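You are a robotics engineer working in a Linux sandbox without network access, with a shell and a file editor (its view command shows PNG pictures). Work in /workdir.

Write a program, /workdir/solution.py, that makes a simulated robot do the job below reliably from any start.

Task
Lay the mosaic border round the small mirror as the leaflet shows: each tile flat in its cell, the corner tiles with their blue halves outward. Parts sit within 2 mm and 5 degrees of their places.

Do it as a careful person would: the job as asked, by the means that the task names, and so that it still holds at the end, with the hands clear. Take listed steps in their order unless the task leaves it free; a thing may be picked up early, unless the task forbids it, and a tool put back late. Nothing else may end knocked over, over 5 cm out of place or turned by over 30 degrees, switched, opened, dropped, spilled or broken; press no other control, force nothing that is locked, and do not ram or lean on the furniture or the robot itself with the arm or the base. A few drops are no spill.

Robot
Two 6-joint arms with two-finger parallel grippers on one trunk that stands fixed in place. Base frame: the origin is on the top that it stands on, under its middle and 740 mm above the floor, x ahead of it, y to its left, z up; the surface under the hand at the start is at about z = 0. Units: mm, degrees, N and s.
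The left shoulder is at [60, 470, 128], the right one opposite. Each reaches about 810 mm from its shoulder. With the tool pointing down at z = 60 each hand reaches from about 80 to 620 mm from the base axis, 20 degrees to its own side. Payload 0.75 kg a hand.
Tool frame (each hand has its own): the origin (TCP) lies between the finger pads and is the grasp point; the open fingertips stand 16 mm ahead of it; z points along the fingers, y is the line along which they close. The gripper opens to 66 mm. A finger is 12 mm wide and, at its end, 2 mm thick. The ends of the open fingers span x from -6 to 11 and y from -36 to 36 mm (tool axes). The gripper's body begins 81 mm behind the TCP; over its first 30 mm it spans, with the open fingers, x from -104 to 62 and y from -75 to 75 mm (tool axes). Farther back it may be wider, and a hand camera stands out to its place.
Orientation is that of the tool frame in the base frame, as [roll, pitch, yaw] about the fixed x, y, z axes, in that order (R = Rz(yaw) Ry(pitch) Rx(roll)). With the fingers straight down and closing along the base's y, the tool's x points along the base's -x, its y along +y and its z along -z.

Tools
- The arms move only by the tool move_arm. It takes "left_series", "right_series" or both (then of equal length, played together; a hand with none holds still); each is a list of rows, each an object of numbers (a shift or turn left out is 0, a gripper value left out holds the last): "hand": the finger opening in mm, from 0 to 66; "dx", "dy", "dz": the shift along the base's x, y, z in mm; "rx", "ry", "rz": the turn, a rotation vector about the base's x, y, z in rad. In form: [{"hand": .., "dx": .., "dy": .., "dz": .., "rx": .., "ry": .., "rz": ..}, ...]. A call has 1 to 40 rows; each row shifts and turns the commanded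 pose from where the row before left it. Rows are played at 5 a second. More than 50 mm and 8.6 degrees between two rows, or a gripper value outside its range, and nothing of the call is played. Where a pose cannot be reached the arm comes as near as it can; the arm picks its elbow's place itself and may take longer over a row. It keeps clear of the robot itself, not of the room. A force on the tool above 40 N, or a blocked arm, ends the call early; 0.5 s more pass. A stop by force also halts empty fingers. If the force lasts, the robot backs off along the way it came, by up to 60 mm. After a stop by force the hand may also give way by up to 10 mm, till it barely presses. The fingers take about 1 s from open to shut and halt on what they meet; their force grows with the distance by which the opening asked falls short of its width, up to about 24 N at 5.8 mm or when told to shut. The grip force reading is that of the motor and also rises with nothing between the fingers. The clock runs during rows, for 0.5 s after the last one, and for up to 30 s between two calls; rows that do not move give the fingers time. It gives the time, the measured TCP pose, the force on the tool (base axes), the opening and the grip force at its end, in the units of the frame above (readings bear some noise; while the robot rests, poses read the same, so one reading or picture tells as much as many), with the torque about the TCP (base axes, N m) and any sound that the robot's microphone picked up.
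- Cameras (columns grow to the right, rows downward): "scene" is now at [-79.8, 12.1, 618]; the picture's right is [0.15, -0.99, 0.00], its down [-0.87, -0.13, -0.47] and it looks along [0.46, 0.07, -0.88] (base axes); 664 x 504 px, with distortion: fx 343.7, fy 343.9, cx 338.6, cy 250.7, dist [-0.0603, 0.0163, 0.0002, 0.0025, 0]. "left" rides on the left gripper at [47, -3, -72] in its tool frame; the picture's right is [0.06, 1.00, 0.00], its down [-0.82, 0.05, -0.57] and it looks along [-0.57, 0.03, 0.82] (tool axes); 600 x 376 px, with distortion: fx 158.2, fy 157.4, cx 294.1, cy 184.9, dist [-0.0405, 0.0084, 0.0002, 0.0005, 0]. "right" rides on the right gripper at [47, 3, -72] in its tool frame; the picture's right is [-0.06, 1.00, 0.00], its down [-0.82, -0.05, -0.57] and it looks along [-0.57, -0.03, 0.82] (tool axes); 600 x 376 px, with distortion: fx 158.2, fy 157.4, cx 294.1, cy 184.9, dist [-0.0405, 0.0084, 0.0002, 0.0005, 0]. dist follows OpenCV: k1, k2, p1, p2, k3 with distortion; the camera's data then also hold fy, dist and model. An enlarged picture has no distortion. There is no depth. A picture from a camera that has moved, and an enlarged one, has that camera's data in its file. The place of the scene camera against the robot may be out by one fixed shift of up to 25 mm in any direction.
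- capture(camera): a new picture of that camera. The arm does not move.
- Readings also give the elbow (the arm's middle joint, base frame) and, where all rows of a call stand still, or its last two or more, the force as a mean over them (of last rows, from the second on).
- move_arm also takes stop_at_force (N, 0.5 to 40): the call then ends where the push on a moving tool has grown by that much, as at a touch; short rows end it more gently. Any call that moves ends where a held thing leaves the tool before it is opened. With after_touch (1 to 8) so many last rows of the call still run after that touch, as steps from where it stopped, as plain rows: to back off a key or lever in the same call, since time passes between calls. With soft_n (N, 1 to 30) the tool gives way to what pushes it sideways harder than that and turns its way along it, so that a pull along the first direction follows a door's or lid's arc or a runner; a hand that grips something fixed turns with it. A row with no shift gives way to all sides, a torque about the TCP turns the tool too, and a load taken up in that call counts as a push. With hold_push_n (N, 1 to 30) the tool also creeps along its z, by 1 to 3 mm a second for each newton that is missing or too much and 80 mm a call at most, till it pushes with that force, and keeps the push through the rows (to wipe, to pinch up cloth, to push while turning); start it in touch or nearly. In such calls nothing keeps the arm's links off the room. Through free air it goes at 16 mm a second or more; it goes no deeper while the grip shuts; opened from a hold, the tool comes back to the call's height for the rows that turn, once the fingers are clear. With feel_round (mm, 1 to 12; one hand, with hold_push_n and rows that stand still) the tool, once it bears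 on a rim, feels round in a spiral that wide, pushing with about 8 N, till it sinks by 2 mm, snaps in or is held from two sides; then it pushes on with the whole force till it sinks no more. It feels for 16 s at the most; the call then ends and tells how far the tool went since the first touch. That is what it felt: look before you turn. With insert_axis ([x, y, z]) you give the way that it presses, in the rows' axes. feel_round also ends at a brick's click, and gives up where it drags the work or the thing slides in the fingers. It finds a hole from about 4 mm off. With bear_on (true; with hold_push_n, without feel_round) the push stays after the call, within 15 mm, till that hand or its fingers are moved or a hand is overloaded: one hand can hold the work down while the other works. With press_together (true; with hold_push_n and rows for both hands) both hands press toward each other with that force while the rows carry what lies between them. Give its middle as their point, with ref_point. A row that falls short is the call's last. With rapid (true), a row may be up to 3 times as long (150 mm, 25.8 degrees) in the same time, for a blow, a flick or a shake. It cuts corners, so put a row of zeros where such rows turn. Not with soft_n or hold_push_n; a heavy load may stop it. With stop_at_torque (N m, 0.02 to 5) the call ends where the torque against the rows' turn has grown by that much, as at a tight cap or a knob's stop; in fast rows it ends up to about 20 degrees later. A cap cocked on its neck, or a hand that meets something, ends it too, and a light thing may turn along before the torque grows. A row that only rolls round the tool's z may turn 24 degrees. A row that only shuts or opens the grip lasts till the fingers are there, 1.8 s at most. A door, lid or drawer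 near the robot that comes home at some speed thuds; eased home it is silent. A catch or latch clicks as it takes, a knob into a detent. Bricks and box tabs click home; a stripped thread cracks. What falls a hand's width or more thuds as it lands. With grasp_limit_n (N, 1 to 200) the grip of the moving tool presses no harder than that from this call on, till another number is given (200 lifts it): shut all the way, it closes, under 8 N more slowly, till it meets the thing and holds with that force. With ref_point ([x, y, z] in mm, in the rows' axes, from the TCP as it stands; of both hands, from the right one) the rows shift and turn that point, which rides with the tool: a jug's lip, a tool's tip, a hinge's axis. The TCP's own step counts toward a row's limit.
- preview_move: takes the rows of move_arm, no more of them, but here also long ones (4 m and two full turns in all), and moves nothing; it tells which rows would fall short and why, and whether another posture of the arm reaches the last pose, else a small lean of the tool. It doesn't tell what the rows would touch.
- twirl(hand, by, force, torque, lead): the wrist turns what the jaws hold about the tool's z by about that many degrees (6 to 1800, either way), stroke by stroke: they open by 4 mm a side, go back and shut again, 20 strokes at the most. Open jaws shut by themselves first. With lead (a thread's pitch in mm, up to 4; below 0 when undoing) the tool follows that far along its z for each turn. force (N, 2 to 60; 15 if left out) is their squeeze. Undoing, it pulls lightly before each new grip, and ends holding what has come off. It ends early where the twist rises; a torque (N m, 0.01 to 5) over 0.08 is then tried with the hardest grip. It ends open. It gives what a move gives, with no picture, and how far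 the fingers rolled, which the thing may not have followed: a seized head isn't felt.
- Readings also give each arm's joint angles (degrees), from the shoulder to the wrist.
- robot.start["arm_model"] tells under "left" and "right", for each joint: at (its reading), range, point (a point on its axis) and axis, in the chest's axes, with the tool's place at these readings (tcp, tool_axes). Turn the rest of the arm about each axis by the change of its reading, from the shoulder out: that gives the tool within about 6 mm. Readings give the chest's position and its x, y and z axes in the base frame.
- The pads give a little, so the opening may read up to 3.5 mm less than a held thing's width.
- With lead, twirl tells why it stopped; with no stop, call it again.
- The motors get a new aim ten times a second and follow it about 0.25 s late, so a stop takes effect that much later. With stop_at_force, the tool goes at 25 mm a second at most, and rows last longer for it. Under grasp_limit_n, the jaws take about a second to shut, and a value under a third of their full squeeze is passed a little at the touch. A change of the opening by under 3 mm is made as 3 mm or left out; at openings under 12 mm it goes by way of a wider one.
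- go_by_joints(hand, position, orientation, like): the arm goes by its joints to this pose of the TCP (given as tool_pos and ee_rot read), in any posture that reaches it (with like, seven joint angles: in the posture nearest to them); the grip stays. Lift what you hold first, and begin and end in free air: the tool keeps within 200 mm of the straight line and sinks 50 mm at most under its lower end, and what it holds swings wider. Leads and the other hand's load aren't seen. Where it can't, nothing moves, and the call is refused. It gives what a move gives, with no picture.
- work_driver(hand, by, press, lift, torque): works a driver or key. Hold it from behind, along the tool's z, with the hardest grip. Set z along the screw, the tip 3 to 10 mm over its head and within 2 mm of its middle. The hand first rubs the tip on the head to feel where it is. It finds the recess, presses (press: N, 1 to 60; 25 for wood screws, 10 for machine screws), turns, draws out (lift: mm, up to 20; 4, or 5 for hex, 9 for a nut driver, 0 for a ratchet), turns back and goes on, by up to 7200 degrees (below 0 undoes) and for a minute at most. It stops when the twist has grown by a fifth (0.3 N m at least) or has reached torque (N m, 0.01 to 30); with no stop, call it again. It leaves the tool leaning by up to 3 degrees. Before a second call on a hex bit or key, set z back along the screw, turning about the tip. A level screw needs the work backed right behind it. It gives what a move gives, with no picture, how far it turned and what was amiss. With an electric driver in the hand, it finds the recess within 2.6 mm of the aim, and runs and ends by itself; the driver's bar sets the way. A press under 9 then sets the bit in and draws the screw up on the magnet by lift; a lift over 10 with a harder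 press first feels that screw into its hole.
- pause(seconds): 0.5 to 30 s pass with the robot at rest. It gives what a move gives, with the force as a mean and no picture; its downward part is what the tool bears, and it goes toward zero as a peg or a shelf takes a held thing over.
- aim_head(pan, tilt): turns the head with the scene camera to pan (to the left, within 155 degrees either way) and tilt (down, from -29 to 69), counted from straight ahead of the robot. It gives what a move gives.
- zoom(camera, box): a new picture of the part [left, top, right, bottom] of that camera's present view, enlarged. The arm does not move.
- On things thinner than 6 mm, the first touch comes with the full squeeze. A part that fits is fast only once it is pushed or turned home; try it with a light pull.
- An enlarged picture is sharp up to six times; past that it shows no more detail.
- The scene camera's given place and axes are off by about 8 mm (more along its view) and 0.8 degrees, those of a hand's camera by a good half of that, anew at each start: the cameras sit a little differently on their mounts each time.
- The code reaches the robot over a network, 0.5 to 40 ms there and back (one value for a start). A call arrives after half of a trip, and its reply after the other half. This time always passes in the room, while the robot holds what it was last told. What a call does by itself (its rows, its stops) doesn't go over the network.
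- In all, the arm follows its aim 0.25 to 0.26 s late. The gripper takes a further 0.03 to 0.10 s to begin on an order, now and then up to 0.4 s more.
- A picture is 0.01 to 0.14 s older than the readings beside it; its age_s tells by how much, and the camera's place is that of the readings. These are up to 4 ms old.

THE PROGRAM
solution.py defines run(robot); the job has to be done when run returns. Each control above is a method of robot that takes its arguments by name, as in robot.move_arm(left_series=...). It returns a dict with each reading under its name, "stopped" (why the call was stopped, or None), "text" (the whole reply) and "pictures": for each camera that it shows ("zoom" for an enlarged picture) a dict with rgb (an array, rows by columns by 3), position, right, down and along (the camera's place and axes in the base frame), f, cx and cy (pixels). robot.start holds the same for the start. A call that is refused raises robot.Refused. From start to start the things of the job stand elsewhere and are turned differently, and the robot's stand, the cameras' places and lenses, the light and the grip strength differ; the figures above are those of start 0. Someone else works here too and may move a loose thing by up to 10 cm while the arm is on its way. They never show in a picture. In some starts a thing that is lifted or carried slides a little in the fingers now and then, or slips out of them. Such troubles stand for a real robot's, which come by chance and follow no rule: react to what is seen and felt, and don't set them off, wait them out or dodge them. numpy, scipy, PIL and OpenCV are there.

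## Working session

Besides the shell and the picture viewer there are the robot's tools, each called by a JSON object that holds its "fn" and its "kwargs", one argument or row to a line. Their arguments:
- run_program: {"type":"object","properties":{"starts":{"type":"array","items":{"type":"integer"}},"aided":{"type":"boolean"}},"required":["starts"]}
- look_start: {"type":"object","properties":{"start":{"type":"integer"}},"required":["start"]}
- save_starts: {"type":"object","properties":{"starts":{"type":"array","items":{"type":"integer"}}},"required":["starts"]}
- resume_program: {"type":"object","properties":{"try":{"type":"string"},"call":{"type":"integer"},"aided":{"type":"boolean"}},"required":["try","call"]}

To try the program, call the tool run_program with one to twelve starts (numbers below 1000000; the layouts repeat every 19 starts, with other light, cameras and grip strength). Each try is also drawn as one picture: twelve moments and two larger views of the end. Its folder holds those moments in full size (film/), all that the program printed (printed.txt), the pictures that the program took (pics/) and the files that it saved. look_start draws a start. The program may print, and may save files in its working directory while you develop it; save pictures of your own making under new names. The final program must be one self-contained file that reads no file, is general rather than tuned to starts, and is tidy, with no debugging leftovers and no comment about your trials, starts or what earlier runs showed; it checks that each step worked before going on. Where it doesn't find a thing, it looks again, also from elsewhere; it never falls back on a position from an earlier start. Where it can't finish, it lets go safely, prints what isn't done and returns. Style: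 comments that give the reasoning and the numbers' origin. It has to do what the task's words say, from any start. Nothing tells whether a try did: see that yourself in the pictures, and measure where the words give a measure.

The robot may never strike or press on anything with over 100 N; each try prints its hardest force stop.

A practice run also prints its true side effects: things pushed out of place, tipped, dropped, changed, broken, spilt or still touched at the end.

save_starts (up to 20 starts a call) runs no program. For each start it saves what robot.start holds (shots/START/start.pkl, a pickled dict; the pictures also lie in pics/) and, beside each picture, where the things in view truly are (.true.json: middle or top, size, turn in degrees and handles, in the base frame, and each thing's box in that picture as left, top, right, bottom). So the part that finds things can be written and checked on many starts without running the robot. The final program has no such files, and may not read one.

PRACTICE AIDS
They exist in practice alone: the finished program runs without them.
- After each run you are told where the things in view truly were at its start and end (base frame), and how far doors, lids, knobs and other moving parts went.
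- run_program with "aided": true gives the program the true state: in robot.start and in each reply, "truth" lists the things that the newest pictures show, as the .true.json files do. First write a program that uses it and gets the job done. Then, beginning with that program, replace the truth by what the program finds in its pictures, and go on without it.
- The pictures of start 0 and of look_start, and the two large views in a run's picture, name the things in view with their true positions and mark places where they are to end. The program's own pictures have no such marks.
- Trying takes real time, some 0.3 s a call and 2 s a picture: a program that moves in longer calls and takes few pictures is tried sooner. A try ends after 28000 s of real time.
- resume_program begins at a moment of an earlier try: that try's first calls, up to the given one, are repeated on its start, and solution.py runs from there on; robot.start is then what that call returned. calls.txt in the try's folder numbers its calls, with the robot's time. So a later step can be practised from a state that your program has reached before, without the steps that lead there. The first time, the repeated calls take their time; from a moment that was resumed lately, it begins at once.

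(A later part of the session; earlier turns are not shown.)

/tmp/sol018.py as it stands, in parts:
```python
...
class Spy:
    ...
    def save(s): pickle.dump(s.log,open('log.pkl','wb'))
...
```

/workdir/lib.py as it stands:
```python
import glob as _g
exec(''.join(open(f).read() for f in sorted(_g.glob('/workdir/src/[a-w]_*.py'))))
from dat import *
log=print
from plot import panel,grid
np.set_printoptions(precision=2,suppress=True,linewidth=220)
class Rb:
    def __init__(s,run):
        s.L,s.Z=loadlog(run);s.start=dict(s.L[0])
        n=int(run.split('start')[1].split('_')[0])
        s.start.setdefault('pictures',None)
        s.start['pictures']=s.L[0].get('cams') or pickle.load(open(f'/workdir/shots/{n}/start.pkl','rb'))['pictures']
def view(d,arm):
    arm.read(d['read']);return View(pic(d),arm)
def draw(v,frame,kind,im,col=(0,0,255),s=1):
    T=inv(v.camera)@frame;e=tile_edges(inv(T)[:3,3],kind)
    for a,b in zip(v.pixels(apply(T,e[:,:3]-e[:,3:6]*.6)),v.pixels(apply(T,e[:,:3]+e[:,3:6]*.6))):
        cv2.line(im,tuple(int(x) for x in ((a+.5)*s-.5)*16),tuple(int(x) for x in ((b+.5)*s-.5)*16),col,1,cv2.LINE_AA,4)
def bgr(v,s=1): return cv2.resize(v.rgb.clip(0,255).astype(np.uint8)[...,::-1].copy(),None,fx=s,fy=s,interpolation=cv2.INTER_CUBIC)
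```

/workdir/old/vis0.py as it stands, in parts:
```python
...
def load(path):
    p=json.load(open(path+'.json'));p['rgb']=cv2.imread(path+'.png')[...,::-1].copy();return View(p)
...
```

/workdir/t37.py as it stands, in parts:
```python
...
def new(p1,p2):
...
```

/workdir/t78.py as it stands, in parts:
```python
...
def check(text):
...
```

{"fn": "run_program", "kwargs": {
  "starts": [1940,1941,1942,1943,1944,1945,1946,1947,1948,1949]
}}

```text
start 1940: the program ran to its end; ended at 851 s after 755 calls; force stops 0; side effects: none; picture: runs/034_start1940/film.png
truly, at the start (base frame, mm): small mirror board middle [335.0, 8.0, 17.0], turned -90.0 degrees; two-colour corner tile middle [451.0, 294.0, 16.0], turned 147.0 degrees; two-colour corner tile middle [386.0, -211.0, 16.0], turned -172.0 degrees; two-colour corner tile middle [425.0, -163.0, 16.0], turned 174.0 degrees; two-colour corner tile middle [211.0, 236.0, 14.0], turned 22.0 degrees; teal mosaic tile middle [405.0, 229.0, 16.0], turned 88.0 degrees; yellow mosaic tile middle [382.0, 295.0, 16.0], turned -117.0 degrees; blue mosaic tile middle [449.0, -115.0, 16.0], turned 174.0 degrees; teal mosaic tile middle [325.0, -223.0, 16.0], turned -94.0 degrees; yellow mosaic tile middle [185.0, 167.0, 6.0], turned 86.0 degrees; blue mosaic tile middle [209.0, 331.0, 13.0], turned -114.0 degrees; white mosaic tile middle [405.0, 163.0, 16.0], turned 7.0 degrees; teal mosaic tile middle [273.0, -189.0, 16.0], turned 31.0 degrees; yellow mosaic tile middle [337.0, -135.0, 16.0], turned 179.0 degrees; blue mosaic tile middle [312.0, 187.0, 16.0], turned -76.0 degrees; teal mosaic tile middle [243.0, 162.0, 16.0], turned -67.0 degrees
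truly, at the end (base frame, mm): small mirror board middle [335.0, 8.0, 17.0], turned -90.0 degrees; two-colour corner tile middle [398.0, 85.0, 28.0], turned -180.0 degrees; two-colour corner tile middle [396.0, -70.0, 28.0], turned 90.0 degrees; two-colour corner tile middle [273.0, -70.0, 28.0], turned 0.0 degrees; two-colour corner tile middle [272.0, 86.0, 28.0], turned -90.0 degrees; teal mosaic tile middle [397.0, 55.0, 28.0], turned -90.0 degrees; yellow mosaic tile middle [304.0, 86.0, 28.0], turned 0.0 degrees; blue mosaic tile middle [335.0, -69.0, 28.0], turned 180.0 degrees; teal mosaic tile middle [396.0, -38.0, 28.0], turned 180.0 degrees; yellow mosaic tile middle [273.0, 24.0, 28.0], turned 90.0 degrees; blue mosaic tile middle [335.0, 86.0, 28.0], turned -90.0 degrees; white mosaic tile middle [367.0, 86.0, 28.0], turned 90.0 degrees; teal mosaic tile middle [272.0, 54.0, 28.0], turned 0.0 degrees; yellow mosaic tile middle [366.0, -70.0, 28.0], turned 179.0 degrees; blue mosaic tile middle [397.0, 24.0, 28.0], turned 180.0 degrees; teal mosaic tile middle [273.0, -38.0, 28.0], turned 0.0 degrees
The border is laid.

start 1941: the program ran to its end; ended at 967 s after 841 calls; force stops 0; side effects: none; picture: runs/034_start1941/film.png
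truly, at the start (base frame, mm): small mirror board middle [335.0, 58.0, 17.0], turned -90.0 degrees; two-colour corner tile middle [381.0, 369.0, 16.0], turned 59.0 degrees; two-colour corner tile middle [405.0, -163.0, 16.0], turned -91.0 degrees; two-colour corner tile middle [335.0, -163.0, 16.0], turned -81.0 degrees; two-colour corner tile middle [209.0, 364.0, 13.0], turned 165.0 degrees; teal mosaic tile middle [412.0, 202.0, 16.0], turned 2.0 degrees; yellow mosaic tile middle [218.0, 286.0, 16.0], turned -56.0 degrees; blue mosaic tile middle [423.0, -73.0, 16.0], turned 126.0 degrees; teal mosaic tile middle [405.0, -229.0, 16.0], turned 86.0 degrees; yellow mosaic tile middle [327.0, 224.0, 16.0], turned -35.0 degrees; blue mosaic tile middle [312.0, 359.0, 16.0], turned 108.0 degrees; white mosaic tile middle [450.0, 264.0, 16.0], turned -1.0 degrees; teal mosaic tile middle [204.0, -245.0, 11.0], turned 103.0 degrees; yellow mosaic tile middle [211.0, 67.0, 14.0], turned 161.0 degrees; blue mosaic tile middle [335.0, 279.0, 16.0], turned -86.0 degrees; yellow mosaic tile middle [210.0, -30.0, 13.0], turned 87.0 degrees
truly, at the end (base frame, mm): small mirror board middle [335.0, 58.0, 17.0], turned -90.0 degrees; two-colour corner tile middle [396.0, 136.0, 28.0], turned -180.0 degrees; two-colour corner tile middle [273.0, -20.0, 28.0], turned 0.0 degrees; two-colour corner tile middle [397.0, -20.0, 28.0], turned 90.0 degrees; two-colour corner tile middle [272.0, 136.0, 28.0], turned -90.0 degrees; teal mosaic tile middle [273.0, 12.0, 28.0], turned 0.0 degrees; yellow mosaic tile middle [397.0, 43.0, 28.0], turned -90.0 degrees; blue mosaic tile middle [335.0, -19.0, 28.0], turned -180.0 degrees; teal mosaic tile middle [273.0, 105.0, 28.0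], turned 90.0 degrees; yellow mosaic tile middle [304.0, 136.0, 28.0], turned -180.0 degrees; blue mosaic tile middle [273.0, 43.0, 28.0], turned 0.0 degrees; white mosaic tile middle [304.0, -19.0, 28.0], turned 0.0 degrees; teal mosaic tile middle [396.0, 11.0, 28.0], turned 180.0 degrees; yellow mosaic tile middle [272.0, 73.0, 28.0], turned -90.0 degrees; blue mosaic tile middle [397.0, 74.0, 28.0], turned 0.0 degrees; teal mosaic tile middle [397.0, 104.0, 28.0], turned 0.0 degrees
Trying again: the tile isn't where it was
Trying again: the tile isn't where it was
The border is laid.

start 1942: the program ran to its end; ended at 1016 s after 946 calls; force stops 0; side effects: none; picture: runs/034_start1942/film.png
truly, at the start (base frame, mm): small mirror board middle [335.0, 8.0, 17.0], turned -90.0 degrees; two-colour corner tile middle [446.0, 302.0, 16.0], turned 64.0 degrees; two-colour corner tile middle [352.0, -210.0, 16.0], turned -138.0 degrees; two-colour corner tile middle [447.0, -98.0, 16.0], turned -86.0 degrees; two-colour corner tile middle [262.0, 338.0, 13.0], turned -108.0 degrees; teal mosaic tile middle [436.0, 221.0, 16.0], turned 140.0 degrees; yellow mosaic tile middle [364.0, 308.0, 16.0], turned -152.0 degrees; blue mosaic tile middle [449.0, -215.0, 16.0], turned 96.0 degrees; teal mosaic tile middle [367.0, -294.0, 16.0], turned -99.0 degrees; yellow mosaic tile middle [216.0, 135.0, 16.0], turned -103.0 degrees; blue mosaic tile middle [264.0, 271.0, 16.0], turned 108.0 degrees; white mosaic tile middle [405.0, 163.0, 16.0], turned 7.0 degrees; teal mosaic tile middle [210.0, -207.0, 14.0], turned -40.0 degrees; yellow mosaic tile middle [360.0, -135.0, 16.0], turned 7.0 degrees; blue mosaic tile middle [335.0, 229.0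, 16.0], turned -86.0 degrees; teal mosaic tile middle [346.0, 177.0, 16.0], turned -46.0 degrees
truly, at the end (base frame, mm): small mirror board middle [335.0, 9.0, 17.0], turned -90.0 degrees; two-colour corner tile middle [273.0, 87.0, 28.0], turned -90.0 degrees; two-colour corner tile middle [397.0, -68.0, 28.0], turned 90.0 degrees; two-colour corner tile middle [273.0, -69.0, 28.0], turned 0.0 degrees; two-colour corner tile middle [397.0, 87.0, 28.0], turned -179.0 degrees; teal mosaic tile middle [273.0, 55.0, 28.0], turned 0.0 degrees; yellow mosaic tile middle [304.0, 86.0, 28.0], turned -90.0 degrees; blue mosaic tile middle [274.0, -7.0, 28.0], turned 180.0 degrees; teal mosaic tile middle [397.0, -37.0, 28.0], turned 0.0 degrees; yellow mosaic tile middle [397.0, -6.0, 28.0], turned -90.0 degrees; blue mosaic tile middle [335.0, 86.0, 28.0], turned 0.0 degrees; white mosaic tile middle [366.0, 87.0, 28.0], turned -90.0 degrees; teal mosaic tile middle [273.0, -38.0, 28.0], turned -180.0 degrees; yellow mosaic tile middle [366.0, -69.0, 28.0], turned -90.0 degrees; blue mosaic tile middle [397.0, 25.0, 28.0], turned -90.0 degrees; teal mosaic tile middle [397.0, 55.0, 28.0], turned 90.0 degrees
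Trying again: the tile isn't where it was
Trying again: the tile isn't where it was
The border is laid.

start 1943: the program ran to its end; ended at 995 s after 909 calls; force stops 0; side effects: none; picture: runs/034_start1943/film.png
truly, at the start (base frame, mm): small mirror board middle [335.0, 8.0, 17.0], turned -90.0 degrees; two-colour corner tile middle [387.0, 322.0, 16.0], turned -93.0 degrees; two-colour corner tile middle [405.0, -213.0, 16.0], turned -91.0 degrees; two-colour corner tile middle [335.0, -213.0, 16.0], turned -81.0 degrees; two-colour corner tile middle [298.0, 290.0, 16.0], turned -104.0 degrees; teal mosaic tile middle [417.0, 213.0, 16.0], turned -139.0 degrees; yellow mosaic tile middle [219.0, 343.0, 12.0], turned -58.0 degrees; blue mosaic tile middle [408.0, -165.0, 16.0], turned -176.0 degrees; teal mosaic tile middle [466.0, -267.0, 12.0], turned -138.0 degrees; yellow mosaic tile middle [216.0, -7.0, 16.0], turned 14.0 degrees; blue mosaic tile middle [265.0, 229.0, 16.0], turned -87.0 degrees; white mosaic tile middle [405.0, 163.0, 16.0], turned 7.0 degrees; teal mosaic tile middle [393.0, -282.0, 16.0], turned 91.0 degrees; blue mosaic tile middle [335.0, 229.0, 16.0], turned -86.0 degrees; teal mosaic tile middle [219.0, 173.0, 16.0], turned -125.0 degrees; yellow mosaic tile middle [218.0, -112.0, 16.0], turned -22.0 degrees
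truly, at the end (base frame, mm): small mirror board middle [335.0, 9.0, 17.0], turned -90.0 degrees; two-colour corner tile middle [273.0, 86.0, 28.0], turned -90.0 degrees; two-colour corner tile middle [396.0, -70.0, 28.0], turned 90.0 degrees; two-colour corner tile middle [272.0, -69.0, 28.0], turned 0.0 degrees; two-colour corner tile middle [397.0, 86.0, 28.0], turned 180.0 degrees; teal mosaic tile middle [397.0, 54.0, 28.0], turned 90.0 degrees; yellow mosaic tile middle [303.0, 87.0, 28.0], turned 90.0 degrees; blue mosaic tile middle [334.0, -68.0, 28.0], turned -91.0 degrees; teal mosaic tile middle [273.0, 55.0, 28.0], turned 180.0 degrees; yellow mosaic tile middle [365.0, -68.0, 28.0], turned 90.0 degrees; blue mosaic tile middle [397.0, 23.0, 28.0], turned 90.0 degrees; white mosaic tile middle [366.0, 86.0, 28.0], turned 180.0 degrees; teal mosaic tile middle [396.0, -39.0, 28.0], turned 90.0 degrees; yellow mosaic tile middle [396.0, -7.0, 28.0], turned 90.0 degrees; blue mosaic tile middle [272.0, -7.0, 28.0], turned 90.0 degrees; teal mosaic tile middle [273.0, -38.0, 28.0], turned 179.0 degrees
The border is laid.

start 1944: the program ran to its end; ended at 781 s after 678 calls; force stops 0; side effects: none; picture: runs/034_start1944/film.png
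truly, at the start (base frame, mm): small mirror board middle [292.0, -7.0, 17.0], turned 176.0 degrees; two-colour corner tile middle [343.0, 324.0, 16.0], turned -52.0 degrees; two-colour corner tile middle [451.0, -154.0, 16.0], turned -90.0 degrees; two-colour corner tile middle [335.0, -213.0, 16.0], turned -81.0 degrees; two-colour corner tile middle [263.0, 265.0, 16.0], turned -136.0 degrees; teal mosaic tile middle [405.0, 229.0, 16.0], turned 88.0 degrees; yellow mosaic tile middle [225.0, 327.0, 16.0], turned 167.0 degrees; blue mosaic tile middle [405.0, -147.0, 16.0], turned 172.0 degrees; teal mosaic tile middle [446.0, -274.0, 16.0], turned 107.0 degrees; yellow mosaic tile middle [262.0, 145.0, 16.0], turned 42.0 degrees; blue mosaic tile middle [453.0, 341.0, 12.0], turned 100.0 degrees; white mosaic tile middle [418.0, 159.0, 16.0], turned 23.0 degrees; teal mosaic tile middle [216.0, -177.0, 16.0], turned 54.0 degrees; yellow mosaic tile middle [204.0, 124.0, 12.0], turned 128.0 degrees; blue mosaic tile middle [355.0, 232.0, 16.0], turned 31.0 degrees; teal mosaic tile middle [335.0, 163.0, 16.0], turned -99.0 degrees
truly, at the end (base frame, mm): small mirror board middle [292.0, -7.0, 17.0], turned 176.0 degrees; two-colour corner tile middle [219.0, 60.0, 28.0], turned -94.0 degrees; two-colour corner tile middle [366.0, -74.0, 28.0], turned 86.0 degrees; two-colour corner tile middle [211.0, -64.0, 28.0], turned -4.0 degrees; two-colour corner tile middle [374.0, 50.0, 28.0], turned 176.0 degrees; teal mosaic tile middle [342.0, 52.0, 28.0], turned -4.0 degrees; yellow mosaic tile middle [311.0, 54.0, 28.0], turned 176.0 degrees; blue mosaic tile middle [303.0, -70.0, 28.0], turned -4.0 degrees; teal mosaic tile middle [334.0, -72.0, 28.0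], turned -4.0 degrees; yellow mosaic tile middle [212.0, -32.0, 28.0], turned -94.0 degrees; blue mosaic tile middle [214.0, -1.0, 28.0], turned 86.0 degrees; white mosaic tile middle [216.0, 30.0, 28.0], turned -94.0 degrees; teal mosaic tile middle [242.0, -66.0, 28.0], turned 176.0 degrees; yellow mosaic tile middle [372.0, 19.0, 28.0], turned 86.0 degrees; blue mosaic tile middle [281.0, 56.0, 28.0], turned -3.0 degrees; teal mosaic tile middle [250.0, 58.0, 28.0], turned -4.0 degrees
The border is laid.

start 1945: the program ran to its end; ended at 953 s after 821 calls; force stops 0; side effects: none; picture: runs/034_start1945/film.png
truly, at the start (base frame, mm): small mirror board middle [335.0, 8.0, 17.0], turned -90.0 degrees; two-colour corner tile middle [412.0, 317.0, 16.0], turned -75.0 degrees; two-colour corner tile middle [412.0, -120.0, 16.0], turned -84.0 degrees; two-colour corner tile middle [335.0, -213.0, 16.0], turned -81.0 degrees; two-colour corner tile middle [472.0, 333.0, 6.0], turned -162.0 degrees; teal mosaic tile middle [405.0, 229.0, 16.0], turned 88.0 degrees; yellow mosaic tile middle [232.0, 277.0, 16.0], turned 79.0 degrees; blue mosaic tile middle [446.0, -164.0, 16.0], turned 173.0 degrees; teal mosaic tile middle [391.0, -282.0, 16.0], turned -12.0 degrees; yellow mosaic tile middle [169.0, -31.0, 6.0], turned -106.0 degrees; blue mosaic tile middle [231.0, 207.0, 16.0], turned 56.0 degrees; white mosaic tile middle [405.0, 163.0, 16.0], turned 7.0 degrees; teal mosaic tile middle [465.0, -299.0, 12.0], turned 147.0 degrees; yellow mosaic tile middle [221.0, -110.0, 16.0], turned 72.0 degrees; blue mosaic tile middle [331.0, 218.0, 16.0], turned -156.0 degrees; teal mosaic tile middle [200.0, 27.0, 10.0], turned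 -172.0 degrees
truly, at the end (base frame, mm): small mirror board middle [335.0, 8.0, 17.0], turned -90.0 degrees; two-colour corner tile middle [397.0, 86.0, 28.0], turned -180.0 degrees; two-colour corner tile middle [397.0, -69.0, 28.0], turned 90.0 degrees; two-colour corner tile middle [273.0, -70.0, 28.0], turned 0.0 degrees; two-colour corner tile middle [272.0, 85.0, 28.0], turned -90.0 degrees; teal mosaic tile middle [273.0, -38.0, 28.0], turned -90.0 degrees; yellow mosaic tile middle [304.0, 85.0, 28.0], turned -90.0 degrees; blue mosaic tile middle [334.0, -70.0, 28.0], turned 0.0 degrees; teal mosaic tile middle [396.0, -38.0, 28.0], turned 90.0 degrees; yellow mosaic tile middle [397.0, -8.0, 28.0], turned 180.0 degrees; blue mosaic tile middle [397.0, 23.0, 28.0], turned -180.0 degrees; white mosaic tile middle [366.0, 85.0, 28.0], turned -180.0 degrees; teal mosaic tile middle [273.0, 54.0, 28.0], turned 0.0 degrees; yellow mosaic tile middle [273.0, 23.0, 28.0], turned 0.0 degrees; blue mosaic tile middle [273.0, -7.0, 28.0], turned -90.0 degrees; teal mosaic tile middle [396.0, 55.0, 28.0], turned -90.0 degrees
Trying again: the tile isn't where it was
Trying again: the tile isn't where it was
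The border is laid.

start 1946: the program ran to its end; ended at 1000 s after 898 calls; force stops 0; side effects: none; picture: runs/034_start1946/film.png
truly, at the start (base frame, mm): small mirror board middle [261.0, -5.0, 17.0], turned -179.0 degrees; two-colour corner tile middle [223.0, 287.0, 16.0], turned -90.0 degrees; two-colour corner tile middle [405.0, -213.0, 16.0], turned -91.0 degrees; two-colour corner tile middle [418.0, -49.0, 16.0], turned 123.0 degrees; two-colour corner tile middle [434.0, 319.0, 16.0], turned 113.0 degrees; teal mosaic tile middle [432.0, 228.0, 16.0], turned -15.0 degrees; yellow mosaic tile middle [285.0, 283.0, 16.0], turned 113.0 degrees; blue mosaic tile middle [324.0, -215.0, 16.0], turned 66.0 degrees; teal mosaic tile middle [276.0, -203.0, 16.0], turned -97.0 degrees; yellow mosaic tile middle [228.0, 126.0, 16.0], turned -85.0 degrees; blue mosaic tile middle [227.0, 229.0, 16.0], turned 114.0 degrees; white mosaic tile middle [429.0, 156.0, 16.0], turned -177.0 degrees; teal mosaic tile middle [206.0, -180.0, 11.0], turned -180.0 degrees; yellow mosaic tile middle [280.0, -139.0, 16.0], turned 75.0 degrees; blue mosaic tile middle [362.0, 211.0, 16.0], turned -169.0 degrees; teal mosaic tile middle [358.0, 135.0, 16.0], turned 61.0 degrees
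truly, at the end (base frame, mm): small mirror board middle [261.0, -5.0, 17.0], turned -179.0 degrees; two-colour corner tile middle [185.0, -69.0, 28.0], turned 1.0 degrees; two-colour corner tile middle [340.0, -66.0, 28.0], turned 91.0 degrees; two-colour corner tile middle [182.0, 56.0, 28.0], turned -88.0 degrees; two-colour corner tile middle [337.0, 59.0, 28.0], turned -179.0 degrees; teal mosaic tile middle [216.0, -68.0, 28.0], turned -89.0 degrees; yellow mosaic tile middle [184.0, -37.0, 28.0], turned 91.0 degrees; blue mosaic tile middle [339.0, -3.0, 28.0], turned -178.0 degrees; teal mosaic tile middle [309.0, -66.0, 28.0], turned 1.0 degrees; yellow mosaic tile middle [275.0, 58.0, 28.0], turned 91.0 degrees; blue mosaic tile middle [244.0, 57.0, 28.0], turned 1.0 degrees; white mosaic tile middle [183.0, 25.0, 28.0], turned 1.0 degrees; teal mosaic tile middle [213.0, 56.0, 28.0], turned -89.0 degrees; yellow mosaic tile middle [247.0, -68.0, 28.0], turned 91.0 degrees; blue mosaic tile middle [183.0, -7.0, 28.0], turned 1.0 degrees; teal mosaic tile middle [306.0, 59.0, 28.0], turned 1.0 degrees
Trying again: the tile isn't where it was
Trying again: the tile isn't where it was
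Trying again: the tile is of another kind
The border is laid.

start 1947: the program ran to its end; ended at 891 s after 809 calls; force stops 0; side effects: none; picture: runs/034_start1947/film.png
truly, at the start (base frame, mm): small mirror board middle [301.0, 4.0, 17.0], turned 2.0 degrees; two-colour corner tile middle [438.0, 339.0, 13.0], turned -67.0 degrees; two-colour corner tile middle [402.0, -125.0, 16.0], turned 62.0 degrees; two-colour corner tile middle [335.0, -213.0, 16.0], turned -81.0 degrees; two-colour corner tile middle [466.0, 261.0, 11.0], turned -164.0 degrees; teal mosaic tile middle [413.0, 230.0, 16.0], turned -99.0 degrees; yellow mosaic tile middle [240.0, 218.0, 16.0], turned -102.0 degrees; blue mosaic tile middle [445.0, -32.0, 16.0], turned 31.0 degrees; teal mosaic tile middle [198.0, -211.0, 11.0], turned 32.0 degrees; yellow mosaic tile middle [264.0, 143.0, 16.0], turned -109.0 degrees; blue mosaic tile middle [264.0, 298.0, 16.0], turned 101.0 degrees; white mosaic tile middle [399.0, 181.0, 16.0], turned 38.0 degrees; teal mosaic tile middle [285.0, -299.0, 16.0], turned 74.0 degrees; yellow mosaic tile middle [165.0, -25.0, 6.0], turned -6.0 degrees; blue mosaic tile middle [400.0, 126.0, 16.0], turned -17.0 degrees; teal mosaic tile middle [318.0, 137.0, 16.0], turned -9.0 degrees
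truly, at the end (base frame, mm): small mirror board middle [301.0, 4.0, 17.0], turned 2.0 degrees; two-colour corner tile middle [376.0, 70.0, 28.0], turned -178.0 degrees; two-colour corner tile middle [381.0, -55.0, 28.0], turned 92.0 degrees; two-colour corner tile middle [226.0, -61.0, 28.0], turned 2.0 degrees; two-colour corner tile middle [221.0, 63.0, 28.0], turned -88.0 degrees; teal mosaic tile middle [345.0, 68.0, 28.0], turned 2.0 degrees; yellow mosaic tile middle [314.0, 67.0, 28.0], turned -88.0 degrees; blue mosaic tile middle [318.0, -58.0, 28.0], turned 2.0 degrees; teal mosaic tile middle [257.0, -59.0, 28.0], turned 92.0 degrees; yellow mosaic tile middle [377.0, 38.0, 28.0], turned 92.0 degrees; blue mosaic tile middle [223.0, 2.0, 28.0], turned 92.0 degrees; white mosaic tile middle [222.0, 33.0, 28.0], turned -88.0 degrees; teal mosaic tile middle [350.0, -56.0, 28.0], turned 2.0 degrees; yellow mosaic tile middle [224.0, -30.0, 28.0], turned -88.0 degrees; blue mosaic tile middle [283.0, 66.0, 28.0], turned -88.0 degrees; teal mosaic tile middle [252.0, 65.0, 28.0], turned -178.0 degrees
Trying again: the tile isn't where it was
Trying again: the tile isn't where it was
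The border is laid.

start 1948: the program ran to its end; ended at 910 s after 802 calls; force stops 0; side effects: none; picture: runs/034_start1948/film.png
truly, at the start (base frame, mm): small mirror board middle [216.0, -14.0, 17.0], turned -172.0 degrees; two-colour corner tile middle [454.0, 339.0, 13.0], turned 153.0 degrees; two-colour corner tile middle [405.0, -213.0, 16.0], turned -91.0 degrees; two-colour corner tile middle [332.0, -181.0, 16.0], turned 5.0 degrees; two-colour corner tile middle [256.0, 330.0, 16.0], turned 120.0 degrees; teal mosaic tile middle [333.0, 214.0, 16.0], turned -79.0 degrees; yellow mosaic tile middle [333.0, 324.0, 16.0], turned 49.0 degrees; blue mosaic tile middle [386.0, -137.0, 16.0], turned 145.0 degrees; teal mosaic tile middle [434.0, -312.0, 16.0], turned 89.0 degrees; yellow mosaic tile middle [305.0, 140.0, 16.0], turned -34.0 degrees; blue mosaic tile middle [252.0, 185.0, 16.0], turned -84.0 degrees; white mosaic tile middle [405.0, 163.0, 16.0], turned 7.0 degrees; teal mosaic tile middle [314.0, -266.0, 16.0], turned -47.0 degrees; yellow mosaic tile middle [384.0, 23.0, 16.0], turned -148.0 degrees; blue mosaic tile middle [423.0, 87.0, 16.0], turned -39.0 degrees; teal mosaic tile middle [203.0, 138.0, 11.0], turned -79.0 degrees
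truly, at the end (base frame, mm): small mirror board middle [216.0, -14.0, 17.0], turned -172.0 degrees; two-colour corner tile middle [131.0, 36.0, 27.0], turned -82.0 degrees; two-colour corner tile middle [301.0, -64.0, 28.0], turned 98.0 degrees; two-colour corner tile middle [149.0, -87.0, 27.0], turned 8.0 degrees; two-colour corner tile middle [283.0, 59.0, 28.0], turned -172.0 degrees; teal mosaic tile middle [252.0, 54.0, 28.0], turned -172.0 degrees; yellow mosaic tile middle [210.0, -77.0, 28.0], turned -82.0 degrees; blue mosaic tile middle [240.0, -73.0, 28.0], turned 8.0 degrees; teal mosaic tile middle [270.0, -69.0, 28.0], turned 8.0 degrees; yellow mosaic tile middle [143.0, -55.0, 27.0], turned -171.0 degrees; blue mosaic tile middle [293.0, -3.0, 28.0], turned 8.0 degrees; white mosaic tile middle [134.0, 6.0, 27.0], turned 98.0 degrees; teal mosaic tile middle [162.0, 40.0, 27.0], turned 98.0 degrees; yellow mosaic tile middle [222.0, 50.0, 28.0], turned 8.0 degrees; blue mosaic tile middle [192.0, 46.0, 28.0], turned -82.0 degrees; teal mosaic tile middle [179.0, -82.0, 28.0], turned -171.0 degrees
Trying again: the tile looks different from every side
Trying again: the tile isn't where it was
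Trying again: the tile isn't where it was
The border is laid.

start 1949: the program ran to its end; ended at 911 s after 824 calls; force stops 0; side effects: none; picture: runs/034_start1949/film.png
truly, at the start (base frame, mm): small mirror board middle [335.0, 58.0, 17.0], turned -90.0 degrees; two-colour corner tile middle [390.0, 371.0, 16.0], turned 73.0 degrees; two-colour corner tile middle [450.0, -5.0, 16.0], turned -78.0 degrees; two-colour corner tile middle [361.0, -147.0, 16.0], turned -86.0 degrees; two-colour corner tile middle [315.0, 382.0, 16.0], turned -64.0 degrees; teal mosaic tile middle [418.0, 272.0, 16.0], turned -11.0 degrees; yellow mosaic tile middle [444.0, 342.0, 16.0], turned 32.0 degrees; blue mosaic tile middle [405.0, -97.0, 16.0], turned 172.0 degrees; teal mosaic tile middle [329.0, -202.0, 16.0], turned -98.0 degrees; yellow mosaic tile middle [227.0, 214.0, 16.0], turned -143.0 degrees; blue mosaic tile middle [198.0, 299.0, 6.0], turned 2.0 degrees; white mosaic tile middle [405.0, 213.0, 16.0], turned 7.0 degrees; teal mosaic tile middle [443.0, -181.0, 16.0], turned 11.0 degrees; yellow mosaic tile middle [221.0, 72.0, 16.0], turned 171.0 degrees; blue mosaic tile middle [348.0, 229.0, 16.0], turned 139.0 degrees; blue mosaic tile middle [209.0, -193.0, 13.0], turned -121.0 degrees
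truly, at the end (base frame, mm): small mirror board middle [335.0, 58.0, 17.0], turned -90.0 degrees; two-colour corner tile middle [272.0, 136.0, 28.0], turned -90.0 degrees; two-colour corner tile middle [397.0, -19.0, 28.0], turned 90.0 degrees; two-colour corner tile middle [396.0, 136.0, 28.0], turned -180.0 degrees; teal mosaic tile middle [272.0, 12.0, 28.0], turned -1.0 degrees; yellow mosaic tile middle [304.0, 136.0, 28.0], turned 90.0 degrees; blue mosaic tile middle [334.0, -20.0, 28.0], turned -90.0 degrees; teal mosaic tile middle [273.0, 104.0, 28.0], turned 0.0 degrees; yellow mosaic tile middle [273.0, 73.0, 28.0], turned 0.0 degrees; blue mosaic tile middle [273.0, 43.0, 28.0], turned -90.0 degrees; white mosaic tile middle [305.0, -19.0, 28.0], turned -90.0 degrees; teal mosaic tile middle [397.0, 11.0, 28.0], turned 180.0 degrees; yellow mosaic tile middle [398.0, 43.0, 28.0], turned 90.0 degrees; blue mosaic tile middle [397.0, 74.0, 28.0], turned -180.0 degrees; yellow mosaic tile middle [365.0, -20.0, 28.0], turned -180.0 degrees; blue mosaic tile middle [335.0, 135.0, 28.0], turned 90.0 degrees
The border is laid.
```

```bash
cd /workdir && cmp solution.py old/final_034.py && cat > t79.py <<'EOF'
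from t78 import check
check('''
1940|335 8 -90|c 398 85 -180;c 396 -70 90;c 273 -70 0;c 272 86 -90;t 397 55 -90;y 304 86 0;b 335 -69 180;t 396 -38 180;y 273 24 90;b 335 86 -90;w 367 86 90;t 272 54 0;y 366 -70 179;b 397 24 180;t 273 -38 0
1941|335 58 -90|c 396 136 -180;c 273 -20 0;c 397 -20 90;c 272 136 -90;t 273 12 0;y 397 43 -90;b 335 -19 -180;t 273 105 90;y 304 136 -180;b 273 43 0;w 304 -19 0;t 396 11 180;y 272 73 -90;b 397 74 0;t 397 104 0
1942|335 9 -90|c 273 87 -90;c 397 -68 90;c 273 -69 0;c 397 87 -179;t 273 55 0;y 304 86 -90;b 274 -7 180;t 397 -37 0;y 397 -6 -90;b 335 86 0;w 366 87 -90;t 273 -38 -180;y 366 -69 -90;b 397 25 -90;t 397 55 90
1943|335 9 -90|c 273 86 -90;c 396 -70 90;c 272 -69 0;c 397 86 180;t 397 54 90;y 303 87 90;b 334 -68 -91;t 273 55 180;y 365 -68 90;b 397 23 90;w 366 86 180;t 396 -39 90;y 396 -7 90;b 272 -7 90;t 273 -38 179
1944|292 -7 176|c 219 60 -94;c 366 -74 86;c 211 -64 -4;c 374 50 176;t 342 52 -4;y 311 54 176;b 303 -70 -4;t 334 -72 -4;y 212 -32 -94;b 214 -1 86;w 216 30 -94;t 242 -66 176;y 372 19 86;b 281 56 -3;t 250 58 -4
1945|335 8 -90|c 397 86 -180;c 397 -69 90;c 273 -70 0;c 272 85 -90;t 273 -38 -90;y 304 85 -90;b 334 -70 0;t 396 -38 90;y 397 -8 180;b 397 23 -180;w 366 85 -180;t 273 54 0;y 273 23 0;b 273 -7 -90;t 396 55 -90
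1946|261 -5 -179|c 185 -69 1;c 340 -66 91;c 182 56 -88;c 337 59 -179;t 216 -68 -89;y 184 -37 91;b 339 -3 -178;t 309 -66 1;y 275 58 91;b 244 57 1;w 183 25 1;t 213 56 -89;y 247 -68 91;b 183 -7 1;t 306 59 1
1947|301 4 2|c 376 70 -178;c 381 -55 92;c 226 -61 2;c 221 63 -88;t 345 68 2;y 314 67 -88;b 318 -58 2;t 257 -59 92;y 377 38 92;b 223 2 92;w 222 33 -88;t 350 -56 2;y 224 -30 -88;b 283 66 -88;t 252 65 -178
1948|216 -14 -172|c 131 36 -82;c 301 -64 98;c 149 -87 8;c 283 59 -172;t 252 54 -172;y 210 -77 -82;b 240 -73 8;t 270 -69 8;y 143 -55 -171;b 293 -3 8;w 134 6 98;t 162 40 98;y 222 50 8;b 192 46 -82;t 179 -82 -171
1949|335 58 -90|c 272 136 -90;c 397 -19 90;c 396 136 -180;t 272 12 -1;y 304 136 90;b 334 -20 -90;t 273 104 0;y 273 73 0;b 273 43 -90;w 305 -19 -90;t 397 11 180;y 398 43 90;b 397 74 -180;y 365 -20 -180;b 335 135 90
''')
EOF
python3 t79.py; for d in runs/034_start19*; do echo "$d: $(cat $d/printed.txt | tr '\n' '|' | cut -c1-300)"; done; ls runs/034_start1940 runs/034_start1940/film; ls runs/034_start1940/pics | tail -6
```

```text
1940 15 tiles in 15 cells; worst 1.1 mm 1 deg []
1941 15 tiles in 15 cells; worst 1.1 mm 0 deg []
1942 15 tiles in 15 cells; worst 1.1 mm 1 deg []
1943 15 tiles in 15 cells; worst 1.8 mm 1 deg []
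1944 15 tiles in 15 cells; worst 1.1 mm 1 deg []
1945 15 tiles in 15 cells; worst 1.1 mm 0 deg []
1946 15 tiles in 15 cells; worst 1.3 mm 1 deg []
1947 15 tiles in 15 cells; worst 1.4 mm 0 deg []
1948 15 tiles in 15 cells; worst 1.4 mm 1 deg []
1949 15 tiles in 15 cells; worst 1.1 mm 1 deg []
runs/034_start1940: The border is laid.|
runs/034_start1941: Trying again: the tile isn't where it was|Trying again: the tile isn't where it was|The border is laid.|
runs/034_start1942: Trying again: the tile isn't where it was|Trying again: the tile isn't where it was|The border is laid.|
runs/034_start1943: The border is laid.|
runs/034_start1944: The border is laid.|
runs/034_start1945: Trying again: the tile isn't where it was|Trying again: the tile isn't where it was|The border is laid.|
runs/034_start1946: Trying again: the tile isn't where it was|Trying again: the tile isn't where it was|Trying again: the tile is of another kind|The border is laid.|
runs/034_start1947: Trying again: the tile isn't where it was|Trying again: the tile isn't where it was|The border is laid.|
runs/034_start1948: Trying again: the tile looks different from every side|Trying again: the tile isn't where it was|Trying again: the tile isn't where it was|The border is laid.|
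runs/034_start1949: The border is laid.|
runs/034_start1940:
calls.txt
film
film.png
pics
printed.txt
solution.py

runs/034_start1940/film:
00_0s.png
01_41s.png
02_70s.png
03_106s.png
04_152s.png
05_213s.png
06_270s.png
07_377s.png
08_519s.png
09_676s.png
10_755s.png
11_851s.png
803_zoom.json
803_zoom.png
805_zoom.json
805_zoom.png
807_zoom.json
807_zoom.png
```

```bash
cd /workdir && cat > t80.py <<'EOF'
import glob,json,sys
from PIL import Image,ImageDraw
ims=[]
for d in sorted(glob.glob('runs/%s_start*'%sys.argv[1])):
    pick=None
    for p in sorted(glob.glob(d+'/pics/*.png'),key=lambda s:int(s.split('/')[-1].split('_')[0])):
        try: j=json.load(open(p[:-4]+'.json'))
        except Exception: continue
        f=j.get('f') or j.get('fx')
        if 'zoom' in p and f and f<280: pick=p
    im=Image.open(pick).convert('RGB'); print(pick,im.size)
    im=im.resize((480,int(480*im.size[1]/im.size[0])),Image.LANCZOS); ImageDraw.Draw(im).text((4,4),d[-4:],fill=(255,0,0)); ims.append(im)
w,h=ims[0].size;C=4;M=Image.new('RGB',(C*w,h*((len(ims)+C-1)//C)))
for i,im in enumerate(ims): M.paste(im,(i%C*w,i//C*h))
M.save('/tmp/ends.png');print(M.size)
EOF
python3 t80.py 034
```

```text
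runs/034_start1940/pics/786_zoom.png (600, 377)
runs/034_start1941/pics/882_zoom.png (600, 377)
runs/034_start1942/pics/970_zoom.png (600, 377)
runs/034_start1943/pics/934_zoom.png (600, 377)
runs/034_start1944/pics/722_zoom.png (600, 377)
runs/034_start1945/pics/847_zoom.png (600, 377)
runs/034_start1946/pics/932_zoom.png (600, 377)
runs/034_start1947/pics/853_zoom.png (600, 377)
runs/034_start1948/pics/842_zoom.png (600, 377)
runs/034_start1949/pics/863_zoom.png (600, 377)
(1920, 903)
```

View /tmp/ends.png

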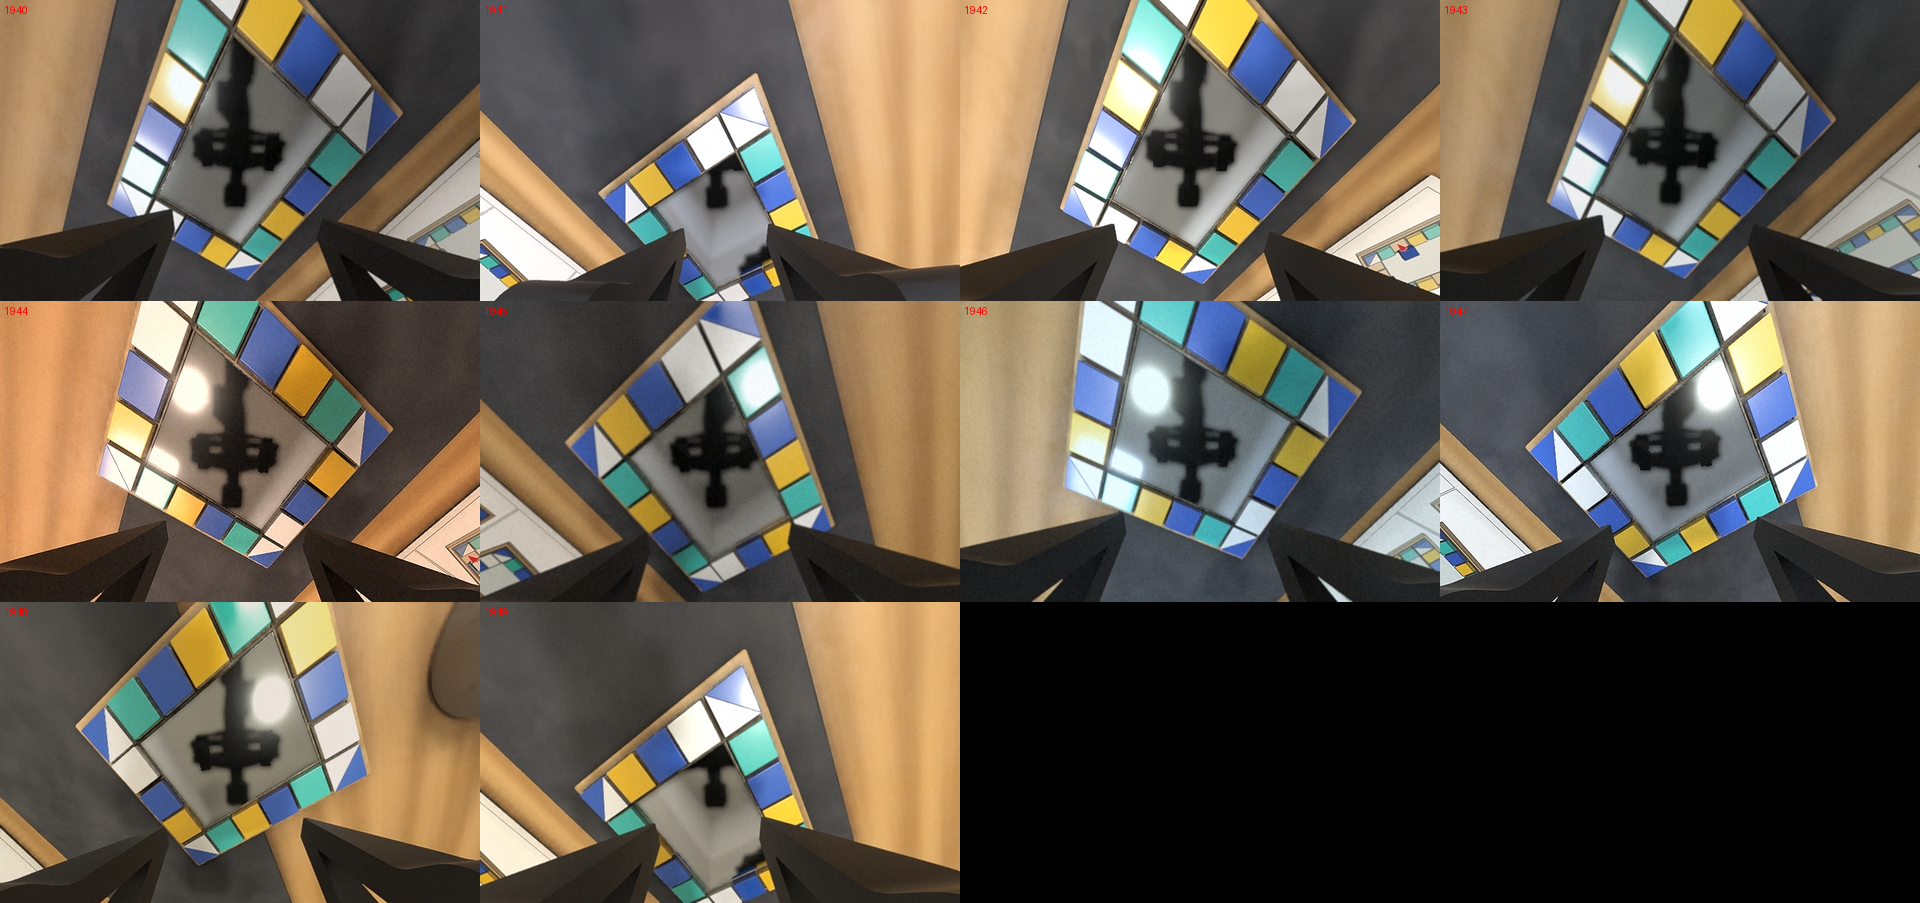

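View /workdir/runs/034_start1949/film.png

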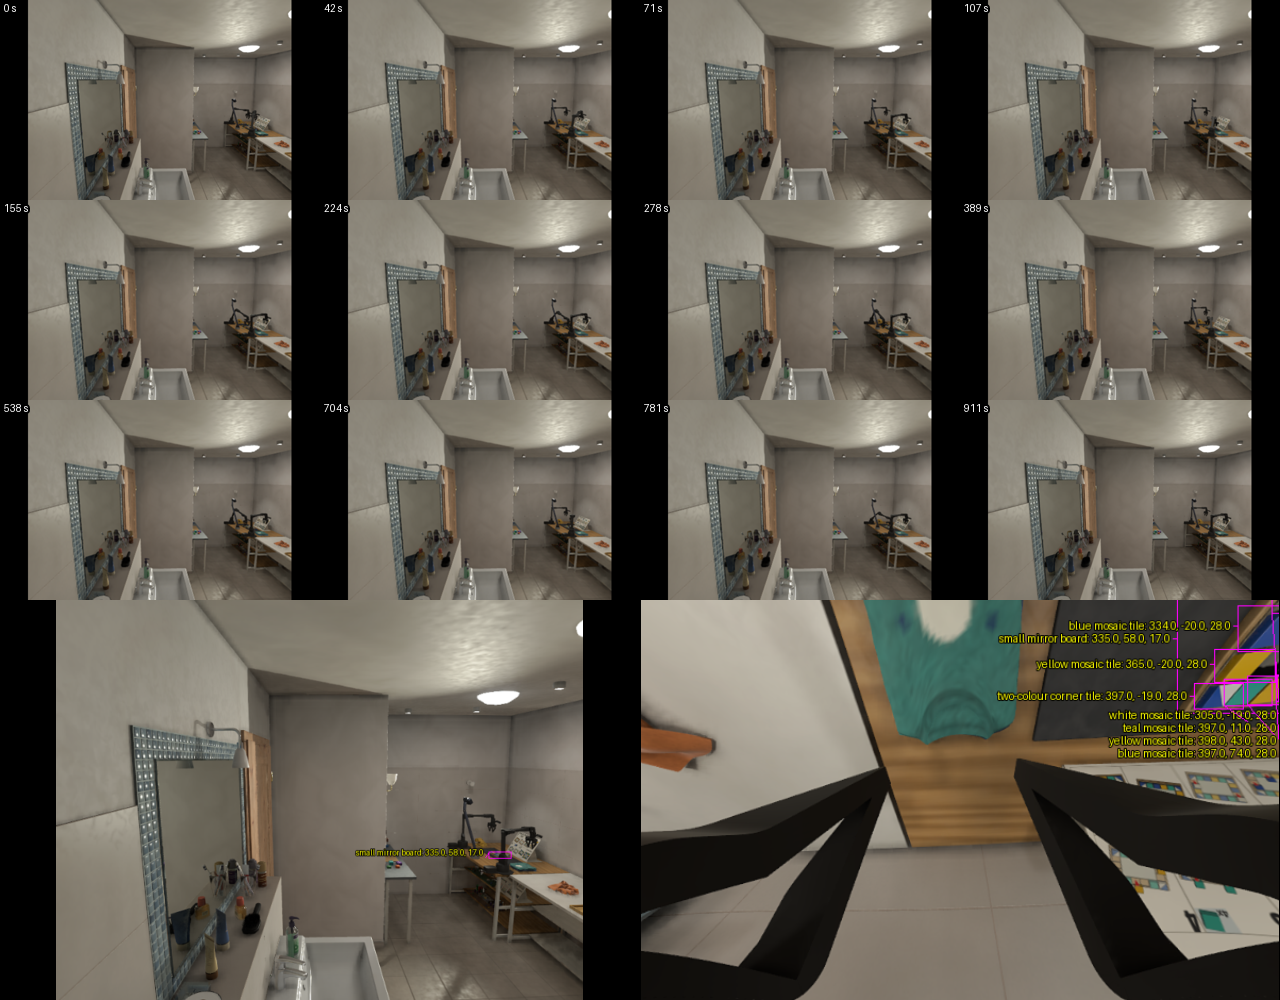

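```bash
cd /workdir; grep -n -i -E "dbg|debug|trial|start [0-9]|run [0-9]|earlier run|open\(|pickle|imread|imwrite|truth|\.save|TODO" solution.py; awk 'length>120' solution.py | wc -l; for d in runs/034_start19*; do cmp $d/solution.py solution.py; done; tail -32 runs/034_start1949/calls.txt | cut -c1-150
```

```text
0
793 856.5 s move_arm
794 857.5 s move_arm
795 857.5 s zoom
796 858.5 s move_arm
797 859.4 s move_arm
798 861.3 s move_arm
799 861.4 s zoom
800 862.3 s move_arm
801 863.3 s move_arm
802 866.4 s move_arm
803 866.4 s zoom
804 869.0 s move_arm
805 869.0 s zoom
806 873.2 s move_arm
807 873.2 s zoom
808 876.6 s move_arm
809 880.0 s move_arm
810 880.0 s zoom
811 886.1 s move_arm
812 886.2 s zoom
813 888.4 s move_arm
814 888.5 s zoom
815 895.9 s move_arm
816 899.4 s move_arm
817 899.4 s zoom
818 901.0 s move_arm
819 901.0 s zoom
820 904.4 s move_arm
821 904.4 s zoom
822 906.0 s move_arm
823 906.0 s zoom
824 911.0 s move_arm
```

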